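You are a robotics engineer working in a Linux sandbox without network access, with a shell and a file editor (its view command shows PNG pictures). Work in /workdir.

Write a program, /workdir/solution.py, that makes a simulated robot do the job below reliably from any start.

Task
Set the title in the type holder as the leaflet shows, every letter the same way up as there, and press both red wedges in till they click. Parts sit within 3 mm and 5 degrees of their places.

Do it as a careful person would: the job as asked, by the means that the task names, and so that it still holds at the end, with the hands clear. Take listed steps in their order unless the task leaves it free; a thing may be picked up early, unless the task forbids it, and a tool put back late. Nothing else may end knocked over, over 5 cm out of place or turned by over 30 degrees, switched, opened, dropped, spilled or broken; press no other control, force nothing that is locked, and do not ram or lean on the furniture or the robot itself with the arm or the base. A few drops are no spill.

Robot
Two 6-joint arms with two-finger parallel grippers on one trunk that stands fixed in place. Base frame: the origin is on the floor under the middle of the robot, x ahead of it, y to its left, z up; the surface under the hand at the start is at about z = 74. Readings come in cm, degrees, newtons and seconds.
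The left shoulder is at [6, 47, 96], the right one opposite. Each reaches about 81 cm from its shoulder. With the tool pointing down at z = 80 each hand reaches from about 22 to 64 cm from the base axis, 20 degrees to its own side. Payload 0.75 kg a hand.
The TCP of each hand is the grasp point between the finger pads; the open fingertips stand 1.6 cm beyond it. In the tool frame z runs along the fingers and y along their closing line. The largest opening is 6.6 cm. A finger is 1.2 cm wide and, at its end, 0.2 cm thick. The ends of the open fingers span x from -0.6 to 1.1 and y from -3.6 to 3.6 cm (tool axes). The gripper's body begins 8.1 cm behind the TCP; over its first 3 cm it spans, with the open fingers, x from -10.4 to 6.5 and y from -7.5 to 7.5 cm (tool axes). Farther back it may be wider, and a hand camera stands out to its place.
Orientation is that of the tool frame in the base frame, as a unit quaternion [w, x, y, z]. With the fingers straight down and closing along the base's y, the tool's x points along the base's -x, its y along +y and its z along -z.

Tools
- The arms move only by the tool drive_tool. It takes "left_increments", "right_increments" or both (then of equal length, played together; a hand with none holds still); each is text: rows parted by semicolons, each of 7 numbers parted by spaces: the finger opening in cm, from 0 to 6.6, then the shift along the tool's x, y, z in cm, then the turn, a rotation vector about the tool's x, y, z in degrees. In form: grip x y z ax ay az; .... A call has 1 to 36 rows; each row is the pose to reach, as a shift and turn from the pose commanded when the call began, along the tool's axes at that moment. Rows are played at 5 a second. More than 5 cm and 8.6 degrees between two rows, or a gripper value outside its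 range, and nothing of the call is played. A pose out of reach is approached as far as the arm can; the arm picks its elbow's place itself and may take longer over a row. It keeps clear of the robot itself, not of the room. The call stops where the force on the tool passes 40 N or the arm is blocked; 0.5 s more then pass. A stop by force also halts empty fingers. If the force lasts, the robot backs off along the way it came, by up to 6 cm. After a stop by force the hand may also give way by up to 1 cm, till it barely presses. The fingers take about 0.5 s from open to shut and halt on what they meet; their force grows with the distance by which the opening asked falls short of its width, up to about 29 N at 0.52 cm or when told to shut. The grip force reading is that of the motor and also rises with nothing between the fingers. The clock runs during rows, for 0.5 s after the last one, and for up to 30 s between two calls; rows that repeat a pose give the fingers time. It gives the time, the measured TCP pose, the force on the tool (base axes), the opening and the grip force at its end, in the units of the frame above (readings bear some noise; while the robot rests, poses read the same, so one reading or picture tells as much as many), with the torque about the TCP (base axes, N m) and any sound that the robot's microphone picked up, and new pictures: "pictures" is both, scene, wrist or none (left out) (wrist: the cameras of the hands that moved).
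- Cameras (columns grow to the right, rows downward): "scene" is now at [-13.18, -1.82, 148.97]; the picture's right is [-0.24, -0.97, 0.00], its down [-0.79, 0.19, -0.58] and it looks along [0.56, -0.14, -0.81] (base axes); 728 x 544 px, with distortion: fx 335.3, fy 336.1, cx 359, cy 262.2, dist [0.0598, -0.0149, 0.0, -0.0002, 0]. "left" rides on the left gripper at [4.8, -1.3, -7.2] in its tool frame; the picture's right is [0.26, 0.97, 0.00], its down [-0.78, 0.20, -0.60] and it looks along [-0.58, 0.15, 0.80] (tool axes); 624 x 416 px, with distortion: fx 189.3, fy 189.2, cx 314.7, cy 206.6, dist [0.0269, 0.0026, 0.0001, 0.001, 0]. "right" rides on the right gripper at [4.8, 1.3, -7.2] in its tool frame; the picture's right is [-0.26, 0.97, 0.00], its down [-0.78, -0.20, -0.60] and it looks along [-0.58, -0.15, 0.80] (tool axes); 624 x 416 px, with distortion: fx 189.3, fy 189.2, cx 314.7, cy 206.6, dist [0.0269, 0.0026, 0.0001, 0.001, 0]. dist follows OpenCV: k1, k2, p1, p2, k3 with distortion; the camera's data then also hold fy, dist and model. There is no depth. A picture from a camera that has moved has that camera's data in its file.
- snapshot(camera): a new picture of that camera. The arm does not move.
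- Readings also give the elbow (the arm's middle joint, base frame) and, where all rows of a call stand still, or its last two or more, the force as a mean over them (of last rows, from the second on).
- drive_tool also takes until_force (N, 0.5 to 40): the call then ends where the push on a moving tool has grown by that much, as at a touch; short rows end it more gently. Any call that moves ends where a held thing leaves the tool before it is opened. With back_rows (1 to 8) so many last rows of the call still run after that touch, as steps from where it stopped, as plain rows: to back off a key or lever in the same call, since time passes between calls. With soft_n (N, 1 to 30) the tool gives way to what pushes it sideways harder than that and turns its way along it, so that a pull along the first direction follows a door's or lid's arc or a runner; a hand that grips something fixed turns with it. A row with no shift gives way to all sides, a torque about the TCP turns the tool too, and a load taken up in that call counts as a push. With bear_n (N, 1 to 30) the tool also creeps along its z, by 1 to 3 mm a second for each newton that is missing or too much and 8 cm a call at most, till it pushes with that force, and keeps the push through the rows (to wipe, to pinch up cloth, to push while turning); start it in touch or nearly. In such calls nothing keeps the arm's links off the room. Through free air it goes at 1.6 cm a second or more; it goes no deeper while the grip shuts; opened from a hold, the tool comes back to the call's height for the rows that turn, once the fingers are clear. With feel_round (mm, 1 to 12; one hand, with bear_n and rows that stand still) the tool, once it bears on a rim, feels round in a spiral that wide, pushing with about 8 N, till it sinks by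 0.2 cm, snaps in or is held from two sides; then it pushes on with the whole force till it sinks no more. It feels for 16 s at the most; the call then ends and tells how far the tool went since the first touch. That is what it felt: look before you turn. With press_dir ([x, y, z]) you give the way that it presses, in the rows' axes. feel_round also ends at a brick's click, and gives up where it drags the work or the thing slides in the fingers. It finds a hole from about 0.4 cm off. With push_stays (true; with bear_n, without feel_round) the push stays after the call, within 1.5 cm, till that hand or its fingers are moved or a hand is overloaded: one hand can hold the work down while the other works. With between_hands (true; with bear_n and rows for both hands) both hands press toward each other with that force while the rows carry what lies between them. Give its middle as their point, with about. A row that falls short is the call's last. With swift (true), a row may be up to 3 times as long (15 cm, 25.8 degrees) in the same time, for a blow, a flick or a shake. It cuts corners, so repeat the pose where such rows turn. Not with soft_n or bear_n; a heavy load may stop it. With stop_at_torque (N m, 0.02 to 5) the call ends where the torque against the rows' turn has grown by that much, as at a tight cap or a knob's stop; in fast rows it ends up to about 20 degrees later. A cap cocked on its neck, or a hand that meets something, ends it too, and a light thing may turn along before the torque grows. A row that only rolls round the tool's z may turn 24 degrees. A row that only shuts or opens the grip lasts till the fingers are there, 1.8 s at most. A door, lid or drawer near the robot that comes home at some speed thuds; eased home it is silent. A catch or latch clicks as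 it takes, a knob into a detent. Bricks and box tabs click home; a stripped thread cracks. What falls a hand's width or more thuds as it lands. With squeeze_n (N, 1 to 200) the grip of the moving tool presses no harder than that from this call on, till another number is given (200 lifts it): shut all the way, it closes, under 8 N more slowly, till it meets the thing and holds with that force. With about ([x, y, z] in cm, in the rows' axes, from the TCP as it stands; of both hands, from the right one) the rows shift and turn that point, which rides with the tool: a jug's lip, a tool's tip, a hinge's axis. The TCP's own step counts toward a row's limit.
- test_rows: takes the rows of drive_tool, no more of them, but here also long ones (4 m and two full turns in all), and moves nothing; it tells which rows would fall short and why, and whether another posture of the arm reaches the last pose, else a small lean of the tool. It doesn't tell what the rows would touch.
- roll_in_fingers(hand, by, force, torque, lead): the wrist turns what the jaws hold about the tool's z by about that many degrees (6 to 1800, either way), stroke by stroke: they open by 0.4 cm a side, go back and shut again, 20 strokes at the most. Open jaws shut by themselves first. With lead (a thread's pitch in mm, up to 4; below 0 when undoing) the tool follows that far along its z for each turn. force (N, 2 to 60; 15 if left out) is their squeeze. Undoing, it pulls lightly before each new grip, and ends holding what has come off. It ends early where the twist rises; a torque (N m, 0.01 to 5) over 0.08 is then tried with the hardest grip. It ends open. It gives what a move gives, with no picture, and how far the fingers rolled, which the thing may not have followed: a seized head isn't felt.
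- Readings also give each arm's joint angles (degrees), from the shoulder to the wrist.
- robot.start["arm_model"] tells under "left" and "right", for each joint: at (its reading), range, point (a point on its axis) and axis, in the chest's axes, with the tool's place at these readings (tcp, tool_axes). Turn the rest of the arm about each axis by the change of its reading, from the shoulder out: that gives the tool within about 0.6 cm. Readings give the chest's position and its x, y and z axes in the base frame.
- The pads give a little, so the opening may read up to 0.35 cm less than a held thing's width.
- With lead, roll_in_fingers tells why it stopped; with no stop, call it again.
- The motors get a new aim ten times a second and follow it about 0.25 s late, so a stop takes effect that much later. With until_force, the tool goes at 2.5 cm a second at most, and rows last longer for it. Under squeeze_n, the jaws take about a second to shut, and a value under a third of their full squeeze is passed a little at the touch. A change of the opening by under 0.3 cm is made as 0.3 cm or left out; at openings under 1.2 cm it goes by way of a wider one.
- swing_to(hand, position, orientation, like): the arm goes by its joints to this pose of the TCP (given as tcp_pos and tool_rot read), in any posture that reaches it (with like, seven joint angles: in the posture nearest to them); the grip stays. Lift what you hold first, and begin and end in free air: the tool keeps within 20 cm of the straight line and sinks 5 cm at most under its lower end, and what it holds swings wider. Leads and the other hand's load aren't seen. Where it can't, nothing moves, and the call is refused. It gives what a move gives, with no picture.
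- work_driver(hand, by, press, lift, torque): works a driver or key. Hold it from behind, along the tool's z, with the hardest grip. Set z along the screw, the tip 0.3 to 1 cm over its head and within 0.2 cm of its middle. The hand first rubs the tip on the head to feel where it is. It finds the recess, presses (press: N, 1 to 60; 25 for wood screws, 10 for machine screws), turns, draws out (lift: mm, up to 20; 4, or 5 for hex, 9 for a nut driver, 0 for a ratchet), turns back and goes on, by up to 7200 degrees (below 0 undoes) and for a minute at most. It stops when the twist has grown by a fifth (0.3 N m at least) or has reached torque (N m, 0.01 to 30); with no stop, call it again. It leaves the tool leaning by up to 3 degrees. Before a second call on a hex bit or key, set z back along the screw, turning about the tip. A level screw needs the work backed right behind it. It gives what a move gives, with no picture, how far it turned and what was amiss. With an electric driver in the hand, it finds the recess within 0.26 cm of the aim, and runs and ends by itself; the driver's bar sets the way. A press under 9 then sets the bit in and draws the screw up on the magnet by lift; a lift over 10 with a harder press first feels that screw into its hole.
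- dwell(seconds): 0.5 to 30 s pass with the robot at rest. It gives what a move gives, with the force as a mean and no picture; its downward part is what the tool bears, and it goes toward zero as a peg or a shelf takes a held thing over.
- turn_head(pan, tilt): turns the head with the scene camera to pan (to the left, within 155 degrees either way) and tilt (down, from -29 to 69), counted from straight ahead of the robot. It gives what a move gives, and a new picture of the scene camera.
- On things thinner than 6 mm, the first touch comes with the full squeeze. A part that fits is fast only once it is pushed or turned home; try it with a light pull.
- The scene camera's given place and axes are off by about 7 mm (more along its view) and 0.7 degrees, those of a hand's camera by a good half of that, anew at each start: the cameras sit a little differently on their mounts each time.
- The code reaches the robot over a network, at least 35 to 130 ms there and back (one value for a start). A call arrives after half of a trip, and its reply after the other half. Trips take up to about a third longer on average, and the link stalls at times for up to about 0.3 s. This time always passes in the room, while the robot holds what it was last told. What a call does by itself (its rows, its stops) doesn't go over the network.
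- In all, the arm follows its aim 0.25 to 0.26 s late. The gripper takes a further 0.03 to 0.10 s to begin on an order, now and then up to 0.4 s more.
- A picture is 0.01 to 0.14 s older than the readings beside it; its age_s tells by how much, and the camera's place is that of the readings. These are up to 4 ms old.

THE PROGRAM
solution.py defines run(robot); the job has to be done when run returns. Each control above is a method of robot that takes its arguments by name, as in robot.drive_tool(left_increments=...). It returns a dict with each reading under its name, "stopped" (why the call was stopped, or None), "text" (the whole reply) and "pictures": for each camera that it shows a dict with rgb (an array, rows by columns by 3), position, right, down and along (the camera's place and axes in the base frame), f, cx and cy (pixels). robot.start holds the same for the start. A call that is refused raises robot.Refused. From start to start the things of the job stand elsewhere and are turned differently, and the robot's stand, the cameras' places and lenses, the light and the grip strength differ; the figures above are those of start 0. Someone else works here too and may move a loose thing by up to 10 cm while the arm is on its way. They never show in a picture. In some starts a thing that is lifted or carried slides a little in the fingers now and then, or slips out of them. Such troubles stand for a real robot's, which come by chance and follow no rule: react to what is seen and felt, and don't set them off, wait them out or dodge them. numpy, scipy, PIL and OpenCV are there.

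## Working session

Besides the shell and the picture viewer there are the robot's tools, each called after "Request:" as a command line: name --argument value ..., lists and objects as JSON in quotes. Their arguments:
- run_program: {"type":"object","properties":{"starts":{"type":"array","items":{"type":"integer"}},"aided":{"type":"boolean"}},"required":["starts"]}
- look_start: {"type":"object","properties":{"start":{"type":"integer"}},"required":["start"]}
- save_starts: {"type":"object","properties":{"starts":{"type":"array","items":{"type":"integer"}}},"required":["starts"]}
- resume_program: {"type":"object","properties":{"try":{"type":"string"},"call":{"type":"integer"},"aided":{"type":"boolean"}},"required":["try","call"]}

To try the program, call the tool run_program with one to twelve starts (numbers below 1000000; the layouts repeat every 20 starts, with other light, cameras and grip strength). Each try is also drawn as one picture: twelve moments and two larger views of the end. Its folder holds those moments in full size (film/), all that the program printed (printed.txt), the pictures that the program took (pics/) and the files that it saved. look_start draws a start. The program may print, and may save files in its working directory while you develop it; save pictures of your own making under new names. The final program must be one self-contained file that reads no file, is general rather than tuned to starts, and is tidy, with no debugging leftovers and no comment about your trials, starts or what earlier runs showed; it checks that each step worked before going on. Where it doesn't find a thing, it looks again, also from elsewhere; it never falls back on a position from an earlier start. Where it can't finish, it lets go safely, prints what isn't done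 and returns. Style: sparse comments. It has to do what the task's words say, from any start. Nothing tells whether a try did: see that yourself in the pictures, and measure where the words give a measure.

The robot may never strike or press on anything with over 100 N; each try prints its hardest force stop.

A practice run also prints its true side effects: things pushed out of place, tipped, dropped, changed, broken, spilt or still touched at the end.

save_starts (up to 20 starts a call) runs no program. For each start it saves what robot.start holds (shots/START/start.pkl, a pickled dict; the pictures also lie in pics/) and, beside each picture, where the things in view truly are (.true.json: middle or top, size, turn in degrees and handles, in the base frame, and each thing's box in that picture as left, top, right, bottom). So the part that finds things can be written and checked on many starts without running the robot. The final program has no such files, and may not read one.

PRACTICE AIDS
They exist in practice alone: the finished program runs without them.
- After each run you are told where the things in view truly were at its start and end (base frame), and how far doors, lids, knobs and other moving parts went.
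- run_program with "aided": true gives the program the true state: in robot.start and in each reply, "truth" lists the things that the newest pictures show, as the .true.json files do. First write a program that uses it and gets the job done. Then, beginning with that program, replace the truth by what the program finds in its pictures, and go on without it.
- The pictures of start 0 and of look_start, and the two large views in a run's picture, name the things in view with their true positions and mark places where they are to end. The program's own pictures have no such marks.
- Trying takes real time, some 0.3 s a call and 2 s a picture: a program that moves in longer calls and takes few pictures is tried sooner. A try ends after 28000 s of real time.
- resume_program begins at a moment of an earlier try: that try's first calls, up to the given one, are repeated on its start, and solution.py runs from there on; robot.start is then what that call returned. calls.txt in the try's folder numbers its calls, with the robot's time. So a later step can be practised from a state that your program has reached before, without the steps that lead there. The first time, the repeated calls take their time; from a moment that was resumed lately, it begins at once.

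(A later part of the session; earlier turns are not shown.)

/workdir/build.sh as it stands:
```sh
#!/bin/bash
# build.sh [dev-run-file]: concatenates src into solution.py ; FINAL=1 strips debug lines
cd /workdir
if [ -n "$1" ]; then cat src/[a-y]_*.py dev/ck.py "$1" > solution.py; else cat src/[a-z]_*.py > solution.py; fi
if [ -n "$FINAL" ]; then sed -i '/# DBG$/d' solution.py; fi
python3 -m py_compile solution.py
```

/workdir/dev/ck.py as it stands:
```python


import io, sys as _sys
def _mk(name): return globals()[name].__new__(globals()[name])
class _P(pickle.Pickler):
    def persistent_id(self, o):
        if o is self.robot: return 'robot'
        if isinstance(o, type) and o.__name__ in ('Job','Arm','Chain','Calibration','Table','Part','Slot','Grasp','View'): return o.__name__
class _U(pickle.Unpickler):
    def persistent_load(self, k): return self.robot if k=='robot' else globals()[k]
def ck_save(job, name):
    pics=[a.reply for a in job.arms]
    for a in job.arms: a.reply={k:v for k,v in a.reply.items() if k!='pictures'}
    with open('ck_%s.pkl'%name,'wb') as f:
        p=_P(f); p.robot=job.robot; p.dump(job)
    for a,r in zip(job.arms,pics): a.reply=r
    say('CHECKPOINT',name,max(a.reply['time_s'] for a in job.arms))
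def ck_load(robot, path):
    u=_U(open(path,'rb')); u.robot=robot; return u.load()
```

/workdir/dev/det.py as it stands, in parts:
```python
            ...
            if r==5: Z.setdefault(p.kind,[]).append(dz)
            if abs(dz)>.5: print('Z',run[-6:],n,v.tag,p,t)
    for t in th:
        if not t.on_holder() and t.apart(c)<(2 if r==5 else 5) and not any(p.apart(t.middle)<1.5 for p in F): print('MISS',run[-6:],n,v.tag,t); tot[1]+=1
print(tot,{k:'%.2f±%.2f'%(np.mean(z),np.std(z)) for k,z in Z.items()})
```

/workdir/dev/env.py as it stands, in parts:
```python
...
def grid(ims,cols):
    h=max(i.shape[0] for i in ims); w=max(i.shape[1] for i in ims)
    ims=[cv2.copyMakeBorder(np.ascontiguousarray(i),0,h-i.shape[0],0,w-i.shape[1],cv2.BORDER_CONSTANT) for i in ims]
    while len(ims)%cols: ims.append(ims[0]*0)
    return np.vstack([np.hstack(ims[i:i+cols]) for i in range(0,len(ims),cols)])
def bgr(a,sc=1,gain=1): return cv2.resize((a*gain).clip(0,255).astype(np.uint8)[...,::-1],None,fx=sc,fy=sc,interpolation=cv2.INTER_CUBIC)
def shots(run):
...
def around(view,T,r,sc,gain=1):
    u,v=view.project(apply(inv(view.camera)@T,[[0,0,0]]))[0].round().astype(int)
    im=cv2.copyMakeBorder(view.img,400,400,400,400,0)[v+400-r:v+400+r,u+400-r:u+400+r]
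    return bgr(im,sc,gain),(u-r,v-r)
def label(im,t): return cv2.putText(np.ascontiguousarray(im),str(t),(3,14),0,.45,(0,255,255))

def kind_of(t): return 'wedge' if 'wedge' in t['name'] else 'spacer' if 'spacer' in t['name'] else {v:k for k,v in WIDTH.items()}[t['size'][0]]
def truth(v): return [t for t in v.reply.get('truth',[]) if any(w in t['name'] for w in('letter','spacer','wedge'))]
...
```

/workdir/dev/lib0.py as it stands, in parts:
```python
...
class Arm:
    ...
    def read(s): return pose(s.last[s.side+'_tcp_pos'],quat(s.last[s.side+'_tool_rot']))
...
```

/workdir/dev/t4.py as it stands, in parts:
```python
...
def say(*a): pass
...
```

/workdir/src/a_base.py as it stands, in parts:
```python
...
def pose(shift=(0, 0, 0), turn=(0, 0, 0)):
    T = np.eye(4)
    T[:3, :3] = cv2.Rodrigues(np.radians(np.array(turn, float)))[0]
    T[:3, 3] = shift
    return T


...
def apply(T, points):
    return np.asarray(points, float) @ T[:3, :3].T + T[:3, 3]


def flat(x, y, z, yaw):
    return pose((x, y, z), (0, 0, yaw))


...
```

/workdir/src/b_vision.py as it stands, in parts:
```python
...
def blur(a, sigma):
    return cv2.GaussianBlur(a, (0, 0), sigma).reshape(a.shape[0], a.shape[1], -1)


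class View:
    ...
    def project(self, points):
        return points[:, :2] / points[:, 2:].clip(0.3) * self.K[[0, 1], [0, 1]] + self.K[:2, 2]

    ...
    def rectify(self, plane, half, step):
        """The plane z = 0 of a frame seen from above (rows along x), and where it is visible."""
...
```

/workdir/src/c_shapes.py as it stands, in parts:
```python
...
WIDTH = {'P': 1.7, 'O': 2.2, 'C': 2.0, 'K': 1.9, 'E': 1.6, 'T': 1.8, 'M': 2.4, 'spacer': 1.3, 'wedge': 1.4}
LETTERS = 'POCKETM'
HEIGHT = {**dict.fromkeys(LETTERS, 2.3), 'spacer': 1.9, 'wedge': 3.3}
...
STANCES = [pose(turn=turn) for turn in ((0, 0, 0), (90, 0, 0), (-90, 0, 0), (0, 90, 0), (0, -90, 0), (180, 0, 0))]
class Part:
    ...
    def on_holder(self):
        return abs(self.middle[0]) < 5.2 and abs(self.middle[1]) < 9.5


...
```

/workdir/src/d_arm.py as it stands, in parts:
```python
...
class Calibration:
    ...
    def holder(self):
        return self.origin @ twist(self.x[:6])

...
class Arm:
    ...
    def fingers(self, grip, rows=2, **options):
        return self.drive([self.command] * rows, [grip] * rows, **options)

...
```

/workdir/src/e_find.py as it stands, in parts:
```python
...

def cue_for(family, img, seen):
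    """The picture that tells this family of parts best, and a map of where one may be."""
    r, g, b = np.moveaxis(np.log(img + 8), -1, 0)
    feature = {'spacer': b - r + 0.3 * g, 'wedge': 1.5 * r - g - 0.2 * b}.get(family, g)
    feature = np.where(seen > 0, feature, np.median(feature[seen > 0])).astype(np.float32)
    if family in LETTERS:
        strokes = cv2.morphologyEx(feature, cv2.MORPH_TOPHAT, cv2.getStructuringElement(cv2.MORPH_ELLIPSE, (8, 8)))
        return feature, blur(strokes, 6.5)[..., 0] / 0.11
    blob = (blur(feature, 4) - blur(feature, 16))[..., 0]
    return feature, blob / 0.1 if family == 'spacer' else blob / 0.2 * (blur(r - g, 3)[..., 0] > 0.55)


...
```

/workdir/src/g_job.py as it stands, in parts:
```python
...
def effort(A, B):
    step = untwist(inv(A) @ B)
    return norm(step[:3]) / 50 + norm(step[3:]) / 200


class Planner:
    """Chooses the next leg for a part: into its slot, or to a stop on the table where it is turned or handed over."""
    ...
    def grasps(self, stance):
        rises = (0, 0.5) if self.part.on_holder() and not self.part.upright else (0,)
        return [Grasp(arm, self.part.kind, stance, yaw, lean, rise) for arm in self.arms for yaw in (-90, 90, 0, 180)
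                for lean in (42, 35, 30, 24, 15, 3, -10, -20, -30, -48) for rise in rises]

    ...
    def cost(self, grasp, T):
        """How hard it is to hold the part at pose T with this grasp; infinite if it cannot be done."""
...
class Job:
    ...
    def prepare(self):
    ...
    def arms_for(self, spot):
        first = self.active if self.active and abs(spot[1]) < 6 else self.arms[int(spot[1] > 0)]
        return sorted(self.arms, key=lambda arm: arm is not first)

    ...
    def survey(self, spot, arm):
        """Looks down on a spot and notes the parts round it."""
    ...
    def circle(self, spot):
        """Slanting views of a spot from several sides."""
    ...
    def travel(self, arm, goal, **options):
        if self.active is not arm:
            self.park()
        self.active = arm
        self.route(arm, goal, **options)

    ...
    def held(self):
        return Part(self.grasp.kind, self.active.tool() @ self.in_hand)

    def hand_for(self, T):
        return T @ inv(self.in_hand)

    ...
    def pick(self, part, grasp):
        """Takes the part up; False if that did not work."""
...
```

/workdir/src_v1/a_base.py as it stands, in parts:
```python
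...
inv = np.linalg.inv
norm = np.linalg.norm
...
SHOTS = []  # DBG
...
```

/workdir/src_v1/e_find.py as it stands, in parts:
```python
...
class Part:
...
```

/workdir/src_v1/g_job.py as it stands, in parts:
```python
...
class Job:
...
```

```bash
cd /workdir && cat > dev/em.py <<'E'
exec(open('dev/env.py').read())
S=shots('012_start4'); ims=[]
for n in (49,57,36):
    v=S[n]; c=np.array([-11.7,5.2,2.35]) if n!=36 else np.array([6.2,17,3.1])
    img,seen=v.rectify(pose(c),(4,4),.1); f,cue=cue_for('P',img,seen)
    print(n,cue.max(),np.unravel_index(cue.argmax(),cue.shape),cue[40,40])
    ims+=[bgr(img,3,1.2),bgr(np.dstack([cue*100]*3),3)]
cv2.imwrite('v/a.png',grid(ims,6))
E
OMP_NUM_THREADS=1 python3 dev/em.py
```

```text
49 2.4938285 (np.int64(40), np.int64(37)) 2.329163
57 3.1643252 (np.int64(39), np.int64(39)) 3.1142328
36 3.186732 (np.int64(37), np.int64(43)) 2.7956924
```

View /workdir/v/a.png

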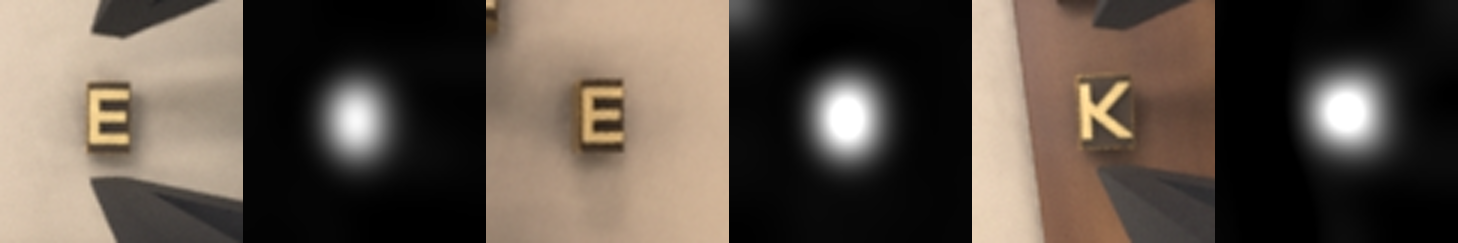

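```bash
cd /workdir && python3 - <<'E'
s=open('src/e_find.py').read()
s=s.replace("        return feature, blur(strokes, 6.5)[..., 0] / 0.11","        return feature + YW * (g - b), blur(strokes, 6.5)[..., 0] / 0.11")
s=s.replace("def cue_for(","YW = float(os.environ.get('YW', 2))  # DBG\ndef cue_for(")
open('src/e_find.py','w').write(s)
s=open('dev/det.py').read()
s=s.replace("if abs(dz)>.5: print","Q.append(p.score)\n            if abs(dz)>.5 and r==5: print").replace("Z={};","Z={}; Q=[];").replace("print(tot,","print(tot,np.percentile(Q,[2,10,50]),")
open('dev/det.py','w').write(s)
E
for w in 1.5 3; do (YW=$w OMP_NUM_THREADS=1 python3 dev/det.py > /tmp/d$w.txt &) ; done; sleep 32; cat /tmp/d1.5.txt /tmp/d3.txt
```

```text
MISS 009 12 survey wedge(0.4 -20.0 0.75 11 q0.00)
MISS start3 12 survey wedge(6.5 -18.9 0.75 17 q0.00)
Z start4 36 pick K spacer(0.2 16.6 0.07 102 q0.86) spacer(0.9 16.3 0.75 -78 q0.00)
MISS start5 41 survey K(-1.5 16.2 0.85 0 q0.00)
MISS start6 11 survey O(2.3 -21.8 0.85 108 q0.00)
MISS start6 12 survey M(7.5 -20.3 0.85 21 q0.00)
MISS start7 12 survey O(-9.1 -20.4 0.85 101 q0.00)
[385.   6.   0.   0.] [0.73 0.79 0.87] {'P': '-0.17±0.09', 'O': '-0.13±0.10', 'C': '-0.06±0.09', 'T': '-0.05±0.04', 'K': '-0.10±0.05', 'E': '-0.23±0.06', 'wedge': '0.03±0.06', 'spacer': '-0.06±0.23', 'M': '-0.16±0.15'}
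MISS 009 12 survey wedge(0.4 -20.0 0.75 11 q0.00)
MISS start3 12 survey wedge(6.5 -18.9 0.75 17 q0.00)
Z start4 36 pick K spacer(0.2 16.6 0.07 102 q0.86) spacer(0.9 16.3 0.75 -78 q0.00)
MISS start5 41 survey K(-1.5 16.2 0.85 0 q0.00)
MISS start6 11 survey O(2.3 -21.8 0.85 108 q0.00)
MISS start6 12 survey M(7.5 -20.3 0.85 21 q0.00)
MISS start7 12 survey O(-9.1 -20.4 0.85 101 q0.00)
[385.   6.   0.   0.] [0.74 0.81 0.88] {'P': '-0.17±0.09', 'O': '-0.13±0.10', 'C': '-0.06±0.09', 'T': '-0.05±0.04', 'K': '-0.10±0.05', 'E': '-0.23±0.08', 'wedge': '0.03±0.06', 'spacer': '-0.06±0.23', 'M': '-0.16±0.15'}
```

```bash
cd /workdir && sed -i '/^YW = /d; s/YW \* (g - b)/2 * (g - b)/' src/e_find.py && cat > dev/ex11.py <<'E'
def run(robot):
    job=Job(robot); rng=np.random.default_rng(int(abs(robot.start['left_tcp_pos'][0])*100))
    try:
        job.prepare(); say('LOOSE',len(job.loose),job.loose); ck_save(job,'prep')
        for kind,where,tilt in (('P',(-12,-4),60),('wedge',(-11,4),10),('spacer',(-17,0),50),('O',None,65),('K',(2,1),55),('spacer',(-1.5,-3.5),45),('wedge',(-2,4.5),20),('E',None,60),('M',(-5,-7),60),('T',(2.5,-4),0),('M',None,70)):
            parts=[p for p in job.loose if p.kind==kind and p.upright and p.pose[2,3]>.4 and not p.on_holder()]
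            best=None
            for part in parts:
                pl=Planner(job,None,part); w=part.middle[:2]+rng.normal(size=2)*1.5 if where is None else np.array(where)+rng.normal(size=2)*.5
                for g in pl.grasps(STANCES[0]):
                    c=pl.cost(g,part.pose)+g.penalty*.5-g.axis*rng.uniform(0,1.5)
                    if c==np.inf: continue
                    for yaw in range(0,360,45):
                        for s in(1,-1):
                            T=flat(*w,7,yaw+rng.uniform(-20,20))@pose(turn=np.eye(3)[g.axis]*s*tilt)@pose((0,0,-1.3))
                            k=c+pl.cost(g,T)+effort(part.pose,T)+rng.uniform(0,1)
                            if k<np.inf and(best is None or k<best[0]): best=k,part,g,T
            if best is None: say('NO',kind); continue
            _,part,g,T=best; say('DROP',part,g,Part(kind,T)); near=T[:3,3]
            try:
                if not job.pick(part,g): say('not picked'); continue
                job.travel(g.arm,job.hand_for(T),hold=2); job.grasp=None; g.arm.load=None; g.arm.fingers(6.6,rows=3)
            except Dropped: near=job.held().middle; job.grasp=None; g.arm.load=None; say('slipped')
            job.survey(near,job.arms_for(near)[0]); SHOTS[-1]['tag']='lost '+kind
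            th=[t for t in job.active.reply['truth'] if abs(t['size'][0]-WIDTH[kind])<.01 and abs(t['size'][2]-HEIGHT[kind])<.01]
            H=inv(job.calibration.holder()); c=min((apply(H,t['centre']) for t in th),key=lambda c:norm(c[:2]-near[:2]),default=near)
            spot=c+rng.normal(size=3)*.7; n=len(SHOTS); job.circle(spot)
            for s in SHOTS[n:]: s.update(tag='circle '+kind,spot=spot,known=[(p.kind,p.pose) for p in job.parts()])
        print('done')
    except Exception as e: say(traceback.format_exc()); print('crash',e)
    pickle.dump(SHOTS,open('shots.pkl','wb'))
E
./build.sh dev/ex11.py; cat dev/t4.py
```

```text
exec(open('dev/env.py').read())
import json
def say(*a): pass
def kind_of(t): return 'wedge' if 'wedge' in t['name'] else 'spacer' if 'spacer' in t['name'] else {v:k for k,v in WIDTH.items()}[t['size'][0]]
ims=[]
for st in map(int,sys.argv[1:]):
    class R: start=pickle.load(open(f'shots/{st}/start.pkl','rb'))
    job=Job(R); v=View(R.start['pictures']['scene'])
    sc,T=seek_holder(v,flat(50,-4,74,0),5,range(-4,5,2)); T=fit(v,HOLDER,T,spread(.5,.5,.1,.5,.5,2),levels=(1,)*6)[0]
    v.camera=inv(flat(*T[:2,3],74,yaw_of(T)))@v.camera; job.calibration.origin=flat(50.5,-4,74,0); t0=time.time(); job.table=Table(v)
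    ims.append(bgr(np.hstack([v.rectify(np.eye(4),Table.HALF,.5)[0][::-1,::-1],np.dstack([job.table.floor[::-1,::-1]*15]*3)]),1.6))
    for t in json.load(open(f'shots/{st}/pics/000_scene.true.json'))['things']:
        if any(w in t['name'] for w in('letter','spacer','wedge')): job.loose.append(Part(kind_of(t),inv(job.calibration.origin)@flat(*t['centre'][:2],74.8,t['yaw']+90)))
    job.table.floor=np.minimum(job.table.floor,np.where((job.table.y<-32)|(job.table.x>16),99,4.9))
    line='%d: '%st; t0=time.time()
    for slot in job.slots:
        try:
            for n in range(4):
                part,grasp,stop,turn=job.plan(slot); line+='%s%s%d/%d%s '%(slot.kind[0] if n==0 else '>',grasp.arm.side[0],grasp.yaw//90,grasp.lean,'' if stop is None else '(%.0f,%.0f,%.0f)'%(*stop[:2,3],yaw_of(stop)))
                if stop is None: break
                part.pose=stop
            job.loose.remove(part)
        except Trouble as e: line+='FAIL[%s] '%e
        slot.part=Part(slot.kind,slot.pose)
    print(line,'%.0fs'%(time.time()-t0))
cv2.imwrite('v/a.png',grid(ims,2))
```

Request:
run_program --starts '[7]' --aided true

```text
start 7: the program ran to its end; ended at 817 s after 217 calls; force stops 0; side effects: none; picture: runs/013_start7/film.png
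truly, at the start (base frame, cm): brass letter middle [36.2, -25.3, 76.0], turned -81.0 degrees; brass letter middle [43.5, 19.4, 76.0], turned -85.0 degrees; brass letter middle [45.8, -17.7, 76.0], turned 7.0 degrees; brass letter middle [49.0, 13.5, 76.0], turned -94.0 degrees; brass letter middle [38.3, 13.3, 76.0], turned -89.0 degrees; brass letter middle [40.5, -18.5, 76.0], turned -78.0 degrees; type spacer middle [43.6, 13.4, 75.7], turned -175.0 degrees; brass letter middle [35.2, -19.3, 76.0], turned -79.0 degrees; brass letter middle [48.9, 19.5, 76.0], turned -89.0 degrees; brass letter middle [46.8, -23.6, 76.0], turned -76.0 degrees; brass letter middle [41.4, -24.4, 76.0], turned 11.0 degrees; type spacer middle [38.2, 19.3, 75.7], turned -89.0 degrees; locking wedge middle [54.2, 19.6, 76.4], turned -93.0 degrees; locking wedge middle [52.0, -22.7, 76.4], turned -81.0 degrees; type galley middle [43.6, -21.0, 74.4], turned -81.0 degrees; type galley middle [46.2, 16.5, 74.4], turned -89.0 degrees
truly, at the end (base frame, cm): brass letter middle [37.7, -8.3, 75.3], turned -72.0 degrees; brass letter middle [43.5, 19.4, 76.0], turned -85.0 degrees; brass letter middle [45.8, -17.6, 76.0], turned 7.0 degrees; brass letter middle [48.8, 13.6, 76.0], turned -94.0 degrees; brass letter middle [38.3, 13.3, 76.0], turned -89.0 degrees; brass letter middle [52.8, -8.0, 76.2], turned 179.0 degrees; type spacer middle [35.8, -4.1, 74.6], turned -134.0 degrees; brass letter middle [41.9, -15.9, 76.1], turned -72.0 degrees; brass letter middle [48.3, 20.4, 76.1], turned -38.0 degrees; brass letter middle [45.9, -24.9, 76.1], turned -119.0 degrees; brass letter middle [41.2, -26.2, 76.1], turned 42.0 degrees; type spacer middle [48.1, -6.0, 75.5], turned 175.0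 degrees; locking wedge middle [27.3, 3.0, 74.7], turned -168.0 degrees; locking wedge middle [48.5, -2.9, 76.1], turned 6.0 degrees; type galley middle [43.6, -21.0, 74.4], turned -81.0 degrees; guide block middle [53.0, -40.2, 78.3], turned 0.0 degrees
done
```

```bash
cd /workdir && grep -vE "  mv |creep" runs/013_start7/log.txt | cut -c1-150 | grep -vE "seen|gripped" | head -60; cat > dev/fa0.py <<'E'
exec(open('dev/env.py').read())
def cases(run):
    S=shots(run); out=[]
    for n,v in enumerate(S):
        if v.tag.startswith('lost'):
            V=list(itertools.takewhile(lambda w:w.tag.startswith('circle'),S[n+1:]))
            if not V: continue
            kind=v.tag.split()[1]; known=[Part(k,T) for k,T in V[0].known]
            th=[(apply(inv(flat(50.5,-4,74,0)),t['centre']),t) for w in V for t in truth(w) if kind_of(t)==kind]
            c,t=min(th,key=lambda a:norm(a[0][:2]-V[0].spot[:2]))
            out.append((kind,v,V,known,c,t))
    return out
if __name__=='__main__':
    ims=[]
    for kind,v,V,known,c,t in cases(sys.argv[1]):
        print(kind,c,t['yaw'],t['tilt'],t['foot_top_z'],len(V))
        ims+=[label(around(w,pose(c),36,1.9,1.2)[0],kind) for w in ([v]+V+V)[:5]]
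    cv2.imwrite('v/a.png',grid(ims,10))
E
OMP_NUM_THREADS=1 python3 dev/fa0.py 013_start7
```

```text
mount right [ 0.07  0.08  0.15 -0.5   0.14 -0.14] 0.93 975
mount left [ 0.23 -0.18 -0.12 -0.51  0.08  0.1 ] 0.96 954
holder 0.84 0.82 [51.84 -4.42 74.  ] 0.0
galley 0.79 [-4.21 20.37] 2
galley 0.76 [ -7.16 -17.  ] 10
first look 0.47 [-1.73 -0.29 -0.11 -3.65  0.3  -0.12]
first look 0.69 [-1.65 -0.16 -0.58 -4.18  0.57 -0.4 ]
  holder [ 0.07 -0.09 -0.08  0.27  0.17 -0.28] 0.72 0.9
  holder [-0.13  0.17  0.11  0.43 -0.02  0.15] 0.75 1.8
  holder [-0.   -0.01  0.04  0.15  0.2   0.01] 0.73 0.6
first look 0.74 [-0.26 -0.77  1.11 -3.69  4.91  3.91]
  holder [ 0.07 -0.28  0.1  -1.08  0.11 -0.39] 0.64 2.3
  holder [ 0.18  0.11 -0.19  0.16  0.26  0.34] 0.66 2.6
  holder [-0.21 -0.17  0.07 -0.29  0.46 -0.11] 0.75 3.7
LOOSE 14 [P(-13.8 -21.6 0.76 8 q0.87), M(-14.7 -15.7 0.71 11 q0.77), T(-9.6 -14.8 0.78 12 q0.79), O(-8.6 -20.7 0.73 103 q0.84), wedge(1.9 -18.8 0.80 9
CHECKPOINT prep 86.2
DROP P(-13.8 -21.6 0.76 8 q0.87) <P ('right', 0, 24)> P(-11.7 -4.3 5.27 17 up[0.87 0.   0.5 ] q0.00)
  held [-0.03  0.   -0.05 -0.01 -0.76 -0.06] 0.88
DROP wedge(3.5 23.8 0.81 -3 q0.93) <wedge ('left', 180, 15)> wedge(-11.1 3.9 5.50 -20 up[-0.17  0.    0.98] q0.00)
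  held [-0.09  0.02 -0.04 -0.06  1.54  0.08] 0.68
DROP spacer(-7.1 17.5 0.77 95 q0.81) <spacer ('left', 180, 24)> spacer(-17.2 -0.1 5.21 125 up[-0.77  0.    0.64] q0.00)
  held [ 0.02  0.02 -0.02 -0.03  0.33  0.05] 0.78
DROP O(-8.6 -20.7 0.73 103 q0.84) <O ('right', 0, 30)> O(-9.7 -21.6 5.32 132 up[0.91 0.   0.42] q0.00)
  held [-0.04  0.01 -0.18 -0.01 -0.05  0.03] 0.84
DROP K(-1.7 17.7 0.71 -4 q0.70) <K ('left', 180, 24)> K(2.0 1.0 5.23 143 up[-0.82  0.    0.57] q0.00)
   !! 374.8 [] stopped in row 7 (left hand): the held thing left the tool; the commanded pose is now the measured one []
slipped
DROP spacer(-12.5 23.2 0.80 1 q0.91) <spacer ('left', -90, 3)> spacer(-1.0 -3.8 5.62 17 up[ 0.   -0.71  0.71] q0.00)
  held [ 0.01  0.18  0.1   3.67 -0.03 -0.08] 0.62
DROP wedge(1.9 -18.8 0.80 9 q0.95) <wedge ('right', 180, 24)> wedge(-2.0 5.1 5.35 77 up[0.34 0.   0.94] q0.00)
  held [-0.03 -0.01 -0.04  0.01  0.09 -0.05] 0.68
DROP E(-1.8 23.6 0.72 1 q0.91) <E ('left', 180, 30)> E(-2.9 23.8 5.27 53 up[-0.87  0.    0.5 ] q0.00)
  held [-0.01 -0.01 -0.09  0.01 -0.23  0.1 ] 0.94
DROP M(-14.7 -15.7 0.71 11 q0.77) <M ('right', 0, 35)> M(-4.9 -7.1 5.27 84 up[0.87 0.   0.5 ] q0.00)
  held [-0.13  0.   -0.01  0.02  2.03  0.16] 0.86
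DROP T(-10.1 -14.6 0.64 12 q0.73) <T ('right', 180, 15)> T(2.9 -4.1 5.70 84 q0.00)
  held [ 0.04 -0.04 -0.05  0.06 -0.39  0.05] 0.79
DROP M(-3.3 -19.6 0.60 14 q0.79) <M ('right', 0, 24)> M(-3.8 -21.5 5.38 -29 up[0.94 0.   0.34] q0.00)
  held [-0.09  0.02  0.1  -0.01  1.88  0.01] 0.78
P [-12.8  -4.3   1.3] -72.0 90 [74.0, 76.5] 4
wedge [-23.2   7.    0.7] -168.0 93 [73.9, 75.5] 4
spacer [-14.7  -0.1   0.6] -134.0 90 [74.0, 75.3] 4
O [ -9.3 -22.2   2.1] 42.0 90 [74.8, 77.3] 4
K [-1.7 17.6  2. ] -94.0 0 [74.8, 77.1] 4
spacer [-2.4 -1.1  1.5] 173.0 90 [74.9, 76.2] 4
wedge [-2.   1.1  2.1] 6.0 92 [74.8, 77.4] 4
E [-2.2 24.4  2.1] -38.0 90 [74.8, 77.3] 4
M [ -8.9 -12.    2.1] -73.0 90 [74.8, 77.3] 4
T [ 2.3 -4.   2.2] 179.0 125 [74.8, 77.6] 4
M [ -4.6 -20.9   2.1] -119.0 90 [74.8, 77.3] 4
```

View /workdir/v/a.png

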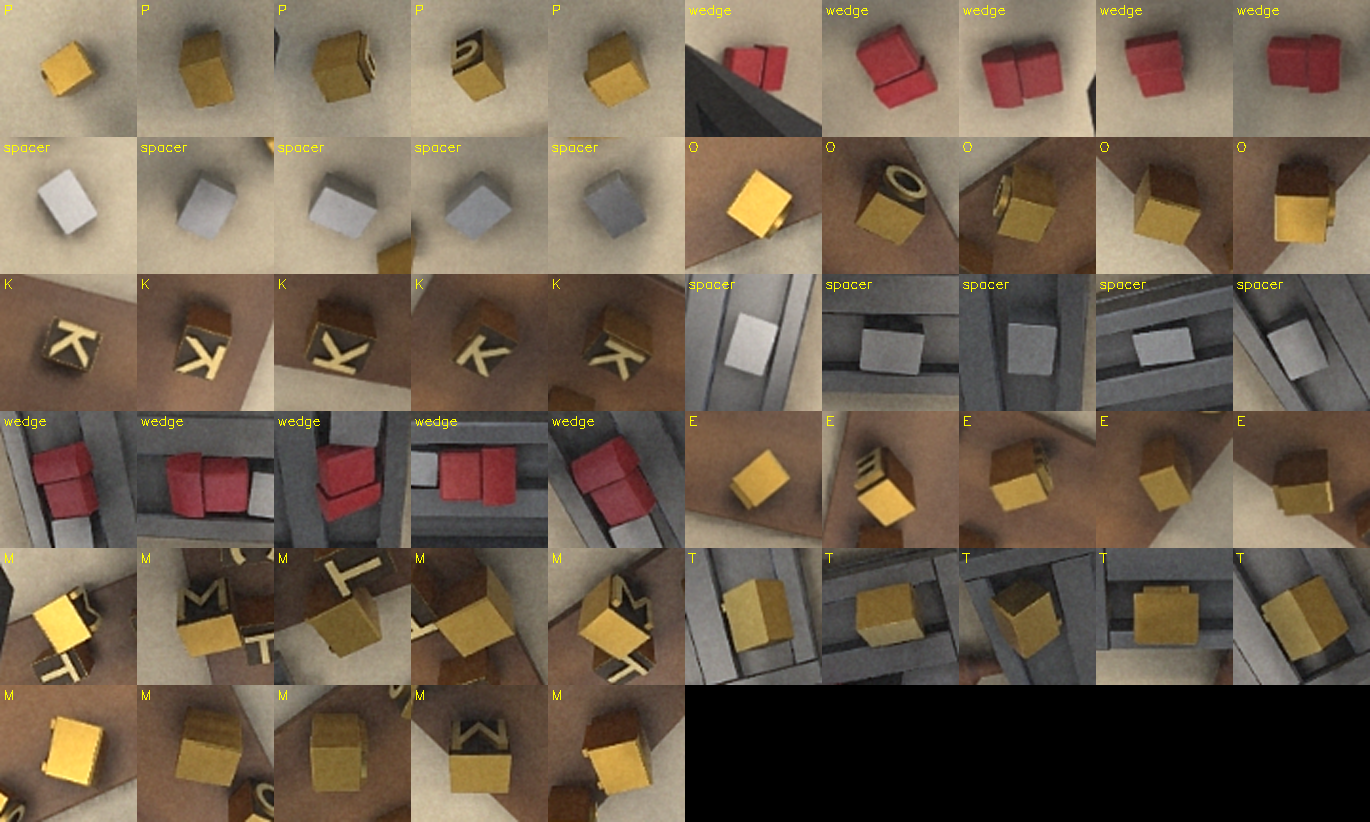

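Request:
run_program --starts '[4,6,13]' --aided true

```text
start 4: the program ran to its end; ended at 772 s after 214 calls; force stops 0; side effects: none; picture: runs/014_start4/film.png
truly, at the start (base frame, cm): brass letter middle [32.8, -21.0, 76.0], turned -118.0 degrees; brass letter middle [50.6, 18.2, 76.0], turned -78.0 degrees; brass letter middle [45.0, -20.7, 76.0], turned -30.0 degrees; brass letter middle [56.7, 13.0, 76.0], turned -87.0 degrees; brass letter middle [46.1, 11.6, 76.0], turned -82.0 degrees; brass letter middle [40.2, -18.2, 76.0], turned -115.0 degrees; type spacer middle [51.4, 12.3, 75.7], turned -168.0 degrees; brass letter middle [35.6, -15.7, 76.0], turned -116.0 degrees; brass letter middle [55.9, 19.0, 76.0], turned -82.0 degrees; brass letter middle [42.2, -26.0, 76.0], turned -113.0 degrees; brass letter middle [37.4, -23.5, 76.0], turned -26.0 degrees; type spacer middle [45.3, 17.5, 75.7], turned -82.0 degrees; locking wedge middle [61.2, 19.7, 76.4], turned -86.0 degrees; locking wedge middle [46.9, -28.5, 76.4], turned -118.0 degrees; type galley middle [41.2, -22.1, 74.4], turned -118.0 degrees; type galley middle [53.7, 15.6, 74.4], turned -82.0 degrees
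truly, at the end (base frame, cm): brass letter middle [42.7, -4.9, 74.8], turned 122.0 degrees; brass letter middle [50.6, 18.2, 76.0], turned -78.0 degrees; brass letter middle [52.9, -3.4, 76.4], turned 19.0 degrees; brass letter middle [44.8, 12.7, 76.1], turned -7.0 degrees; brass letter middle [52.6, -7.3, 76.2], turned -180.0 degrees; type spacer middle [48.1, -8.8, 75.9], turned -180.0 degrees; brass letter middle [34.7, -15.2, 76.1], turned -109.0 degrees; brass letter middle [55.9, 19.0, 76.0], turned -82.0 degrees; brass letter middle [40.7, -9.1, 75.2], turned 15.0 degrees; brass letter middle [38.2, -25.0, 76.1], turned 1.0 degrees; type spacer middle [35.2, -5.1, 74.9], turned -118.0 degrees; locking wedge middle [27.9, 6.0, 74.7], turned -156.0 degrees; locking wedge middle [35.4, 10.8, 75.2], turned -165.0 degrees; type galley middle [41.2, -22.1, 74.4], turned -118.0 degrees; type galley middle [53.7, 15.6, 74.4], turned -82.0 degrees; guide block middle [53.0, -40.2, 78.3], turned 0.0 degrees
done

start 6: the program ran to its end; ended at 723 s after 202 calls; force stops 0; side effects: none; picture: runs/014_start6/film.png
truly, at the start (base frame, cm): brass letter middle [47.7, -27.2, 76.0], turned -74.0 degrees; brass letter middle [46.8, 15.8, 76.0], turned -93.0 degrees; brass letter middle [56.4, -18.5, 76.0], turned 14.0 degrees; brass letter middle [51.4, 9.2, 76.0], turned -102.0 degrees; brass letter middle [40.8, 10.5, 76.0], turned -97.0 degrees; brass letter middle [51.2, -20.0, 76.0], turned -71.0 degrees; type spacer middle [46.1, 9.8, 75.7], turned 177.0 degrees; brass letter middle [46.1, -21.4, 76.0], turned -72.0 degrees; brass letter middle [52.1, 15.1, 76.0], turned -97.0 degrees; brass letter middle [58.0, -24.3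, 76.0], turned -69.0 degrees; brass letter middle [52.8, -25.8, 76.0], turned 18.0 degrees; type spacer middle [41.5, 16.4, 75.7], turned -97.0 degrees; locking wedge middle [57.4, 14.5, 76.4], turned -101.0 degrees; locking wedge middle [63.1, -22.9, 76.4], turned -74.0 degrees; type galley middle [49.1, 12.5, 74.4], turned -97.0 degrees; type galley middle [54.6, -22.1, 74.4], turned -74.0 degrees
truly, at the end (base frame, cm): brass letter middle [37.1, -7.3, 75.3], turned -91.0 degrees; brass letter middle [46.8, 15.8, 76.0], turned -93.0 degrees; brass letter middle [56.4, -18.5, 76.0], turned 14.0 degrees; brass letter middle [52.6, 0.0, 76.4], turned -90.0 degrees; brass letter middle [39.1, 10.6, 76.1], turned -11.0 degrees; brass letter middle [52.6, -8.8, 76.2], turned -179.0 degrees; type spacer middle [32.8, -5.6, 74.9], turned -179.0 degrees; brass letter middle [39.7, -18.8, 75.2], turned 120.0 degrees; brass letter middle [52.1, 15.1, 76.0], turned -97.0 degrees; brass letter middle [56.3, -27.5, 76.0], turned 108.0 degrees; brass letter middle [52.9, -27.1, 76.1], turned -12.0 degrees; type spacer middle [48.7, -14.6, 75.1], turned 58.0 degrees; locking wedge middle [44.2, 6.2, 75.8], turned 158.0 degrees; locking wedge middle [63.1, -22.9, 76.4], turned -74.0 degrees; type galley middle [54.6, -22.1, 74.4], turned -74.0 degrees; guide block middle [53.0, -40.2, 78.3], turned 0.0 degrees
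done

start 13: the program ran to its end; ended at 779 s after 214 calls; force stops 0; side effects: none; picture: runs/014_start13/film.png
truly, at the start (base frame, cm): brass letter middle [33.3, -21.4, 76.0], turned -100.0 degrees; brass letter middle [44.1, 17.0, 76.0], turned -88.0 degrees; brass letter middle [44.9, -17.3, 76.0], turned -12.0 degrees; brass letter middle [49.2, 10.8, 76.0], turned -97.0 degrees; brass letter middle [38.5, 11.2, 76.0], turned -92.0 degrees; brass letter middle [39.6, -16.4, 76.0], turned -97.0 degrees; type spacer middle [43.8, 11.0, 75.7], turned -178.0 degrees; brass letter middle [34.3, -15.5, 76.0], turned -98.0 degrees; brass letter middle [49.5, 16.7, 76.0], turned -92.0 degrees; brass letter middle [43.9, -23.2, 76.0], turned -95.0 degrees; brass letter middle [38.6, -22.3, 76.0], turned -8.0 degrees; type spacer middle [38.8, 17.2, 75.7], turned -92.0 degrees; locking wedge middle [54.8, 16.5, 76.4], turned -96.0 degrees; locking wedge middle [49.1, -24.1, 76.4], turned -100.0 degrees; type galley middle [41.7, -19.8, 74.4], turned -100.0 degrees; type galley middle [46.7, 13.9, 74.4], turned -92.0 degrees
truly, at the end (base frame, cm): 
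done
```

```bash
cd /workdir
for r in 014_start4 014_start6 014_start13; do grep -E "slipped|!!|NO|not picked|first look|Error" runs/$r/log.txt | cut -c1-100; done; cat > dev/fa1.py <<'E'
exec(open('dev/fa0.py').read().split("if __name__")[0])
ims=[];P={}
for run in ('013_start7','014_start4','014_start6','014_start13'):
  for kind,v,V,known,c,t in cases(run):
    if run[-1]!='7': ims+=[label(around(w,pose(c),34,1.45,1.2)[0],'%s %d'%(kind[:2],t['tilt'])) for w in [v]+V[1::2]]
    for w in V:
        u,vv=w.project(apply(inv(w.camera),[c]))[0].round().astype(int); r,g,b=np.log(w.img[vv-8:vv+8,u-8:u+8]+8).reshape(-1,3).T
        P.setdefault(kind if kind not in LETTERS else 'brass',[]).append(np.c_[r-g,g-b,g])
cv2.imwrite('v/a.png',grid(ims,15))
for k,p in P.items(): print(k,np.percentile(np.vstack(p),[5,25,50,75,95],axis=0).T)
E
OMP_NUM_THREADS=1 python3 dev/fa1.py
```

```text
first look 0.79 [ 1.27 -0.39 -0.81 -3.94 -5.87  4.97]
first look 0.73 [ 0.91 -0.77 -0.89  1.83  1.3   0.99]
first look 0.66 [ 0.61 -0.89 -0.23 -2.16  0.66  0.68]
first look 0.72 [-0.46 -0.95 -0.07  0.52 -1.2  -3.5 ]
not picked
first look 0.83 [ 1.22 -0.65  0.5   2.19  0.69 -1.58]
first look 0.80 [-0.93  0.94 -1.2   2.83  2.59 -0.1 ]Traceback (most recent call last):
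  File "/workdir/dev/fa1.py", line 4, in <module>
    for kind,v,V,known,c,t in cases(run):
                              ~~~~~^^^^^
  File "<string>", line 10, in cases
ValueError: min() iterable argument is empty
```

View /workdir/v/a.png

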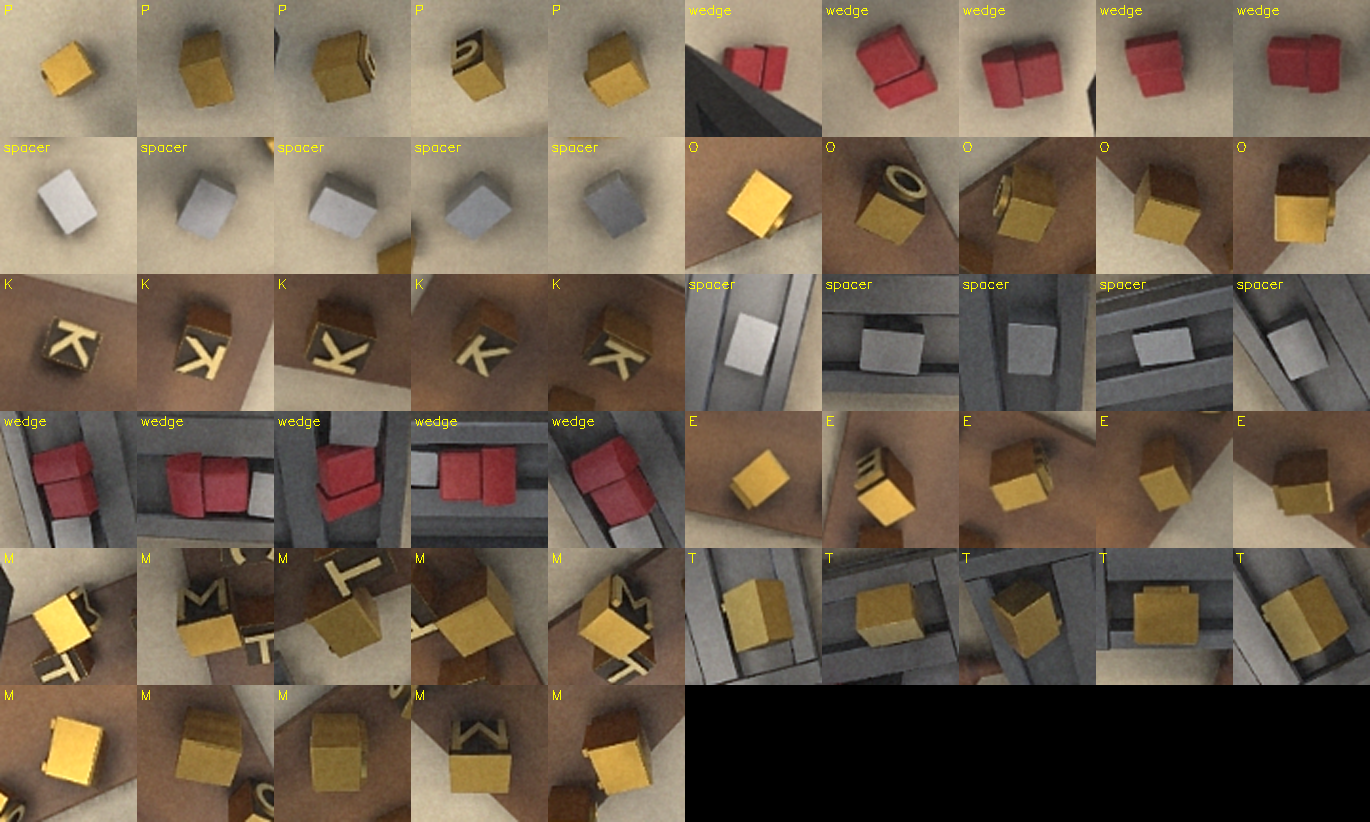

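```bash
cd /workdir && sed -i 's/            c,t=min(th/            if not th: print("no truth",run,n,kind,V[0].spot); continue\n            c,t=min(th/' dev/fa0.py && OMP_NUM_THREADS=1 python3 dev/fa1.py
```

```text
no truth 014_start13 79 M [-3.72 -5.78  6.18]
no truth 014_start13 86 T [ 1.9  -2.05  5.64]
no truth 014_start13 93 M [ -6.65 -18.09   6.9 ]
brass [[0.11 0.19 0.21 0.23 0.36]
 [0.21 0.47 0.6  0.65 0.71]
 [3.77 4.23 4.56 4.78 5.01]]
wedge [[ 0.48  0.7   0.79  0.85  0.92]
 [-0.09 -0.05 -0.02  0.01  0.07]
 [ 3.54  3.8   3.95  4.1   4.21]]
spacer [[-0.02 -0.    0.01  0.02  0.04]
 [-0.03 -0.01  0.01  0.02  0.09]
 [ 3.96  4.61  4.77  4.92  5.06]]
```

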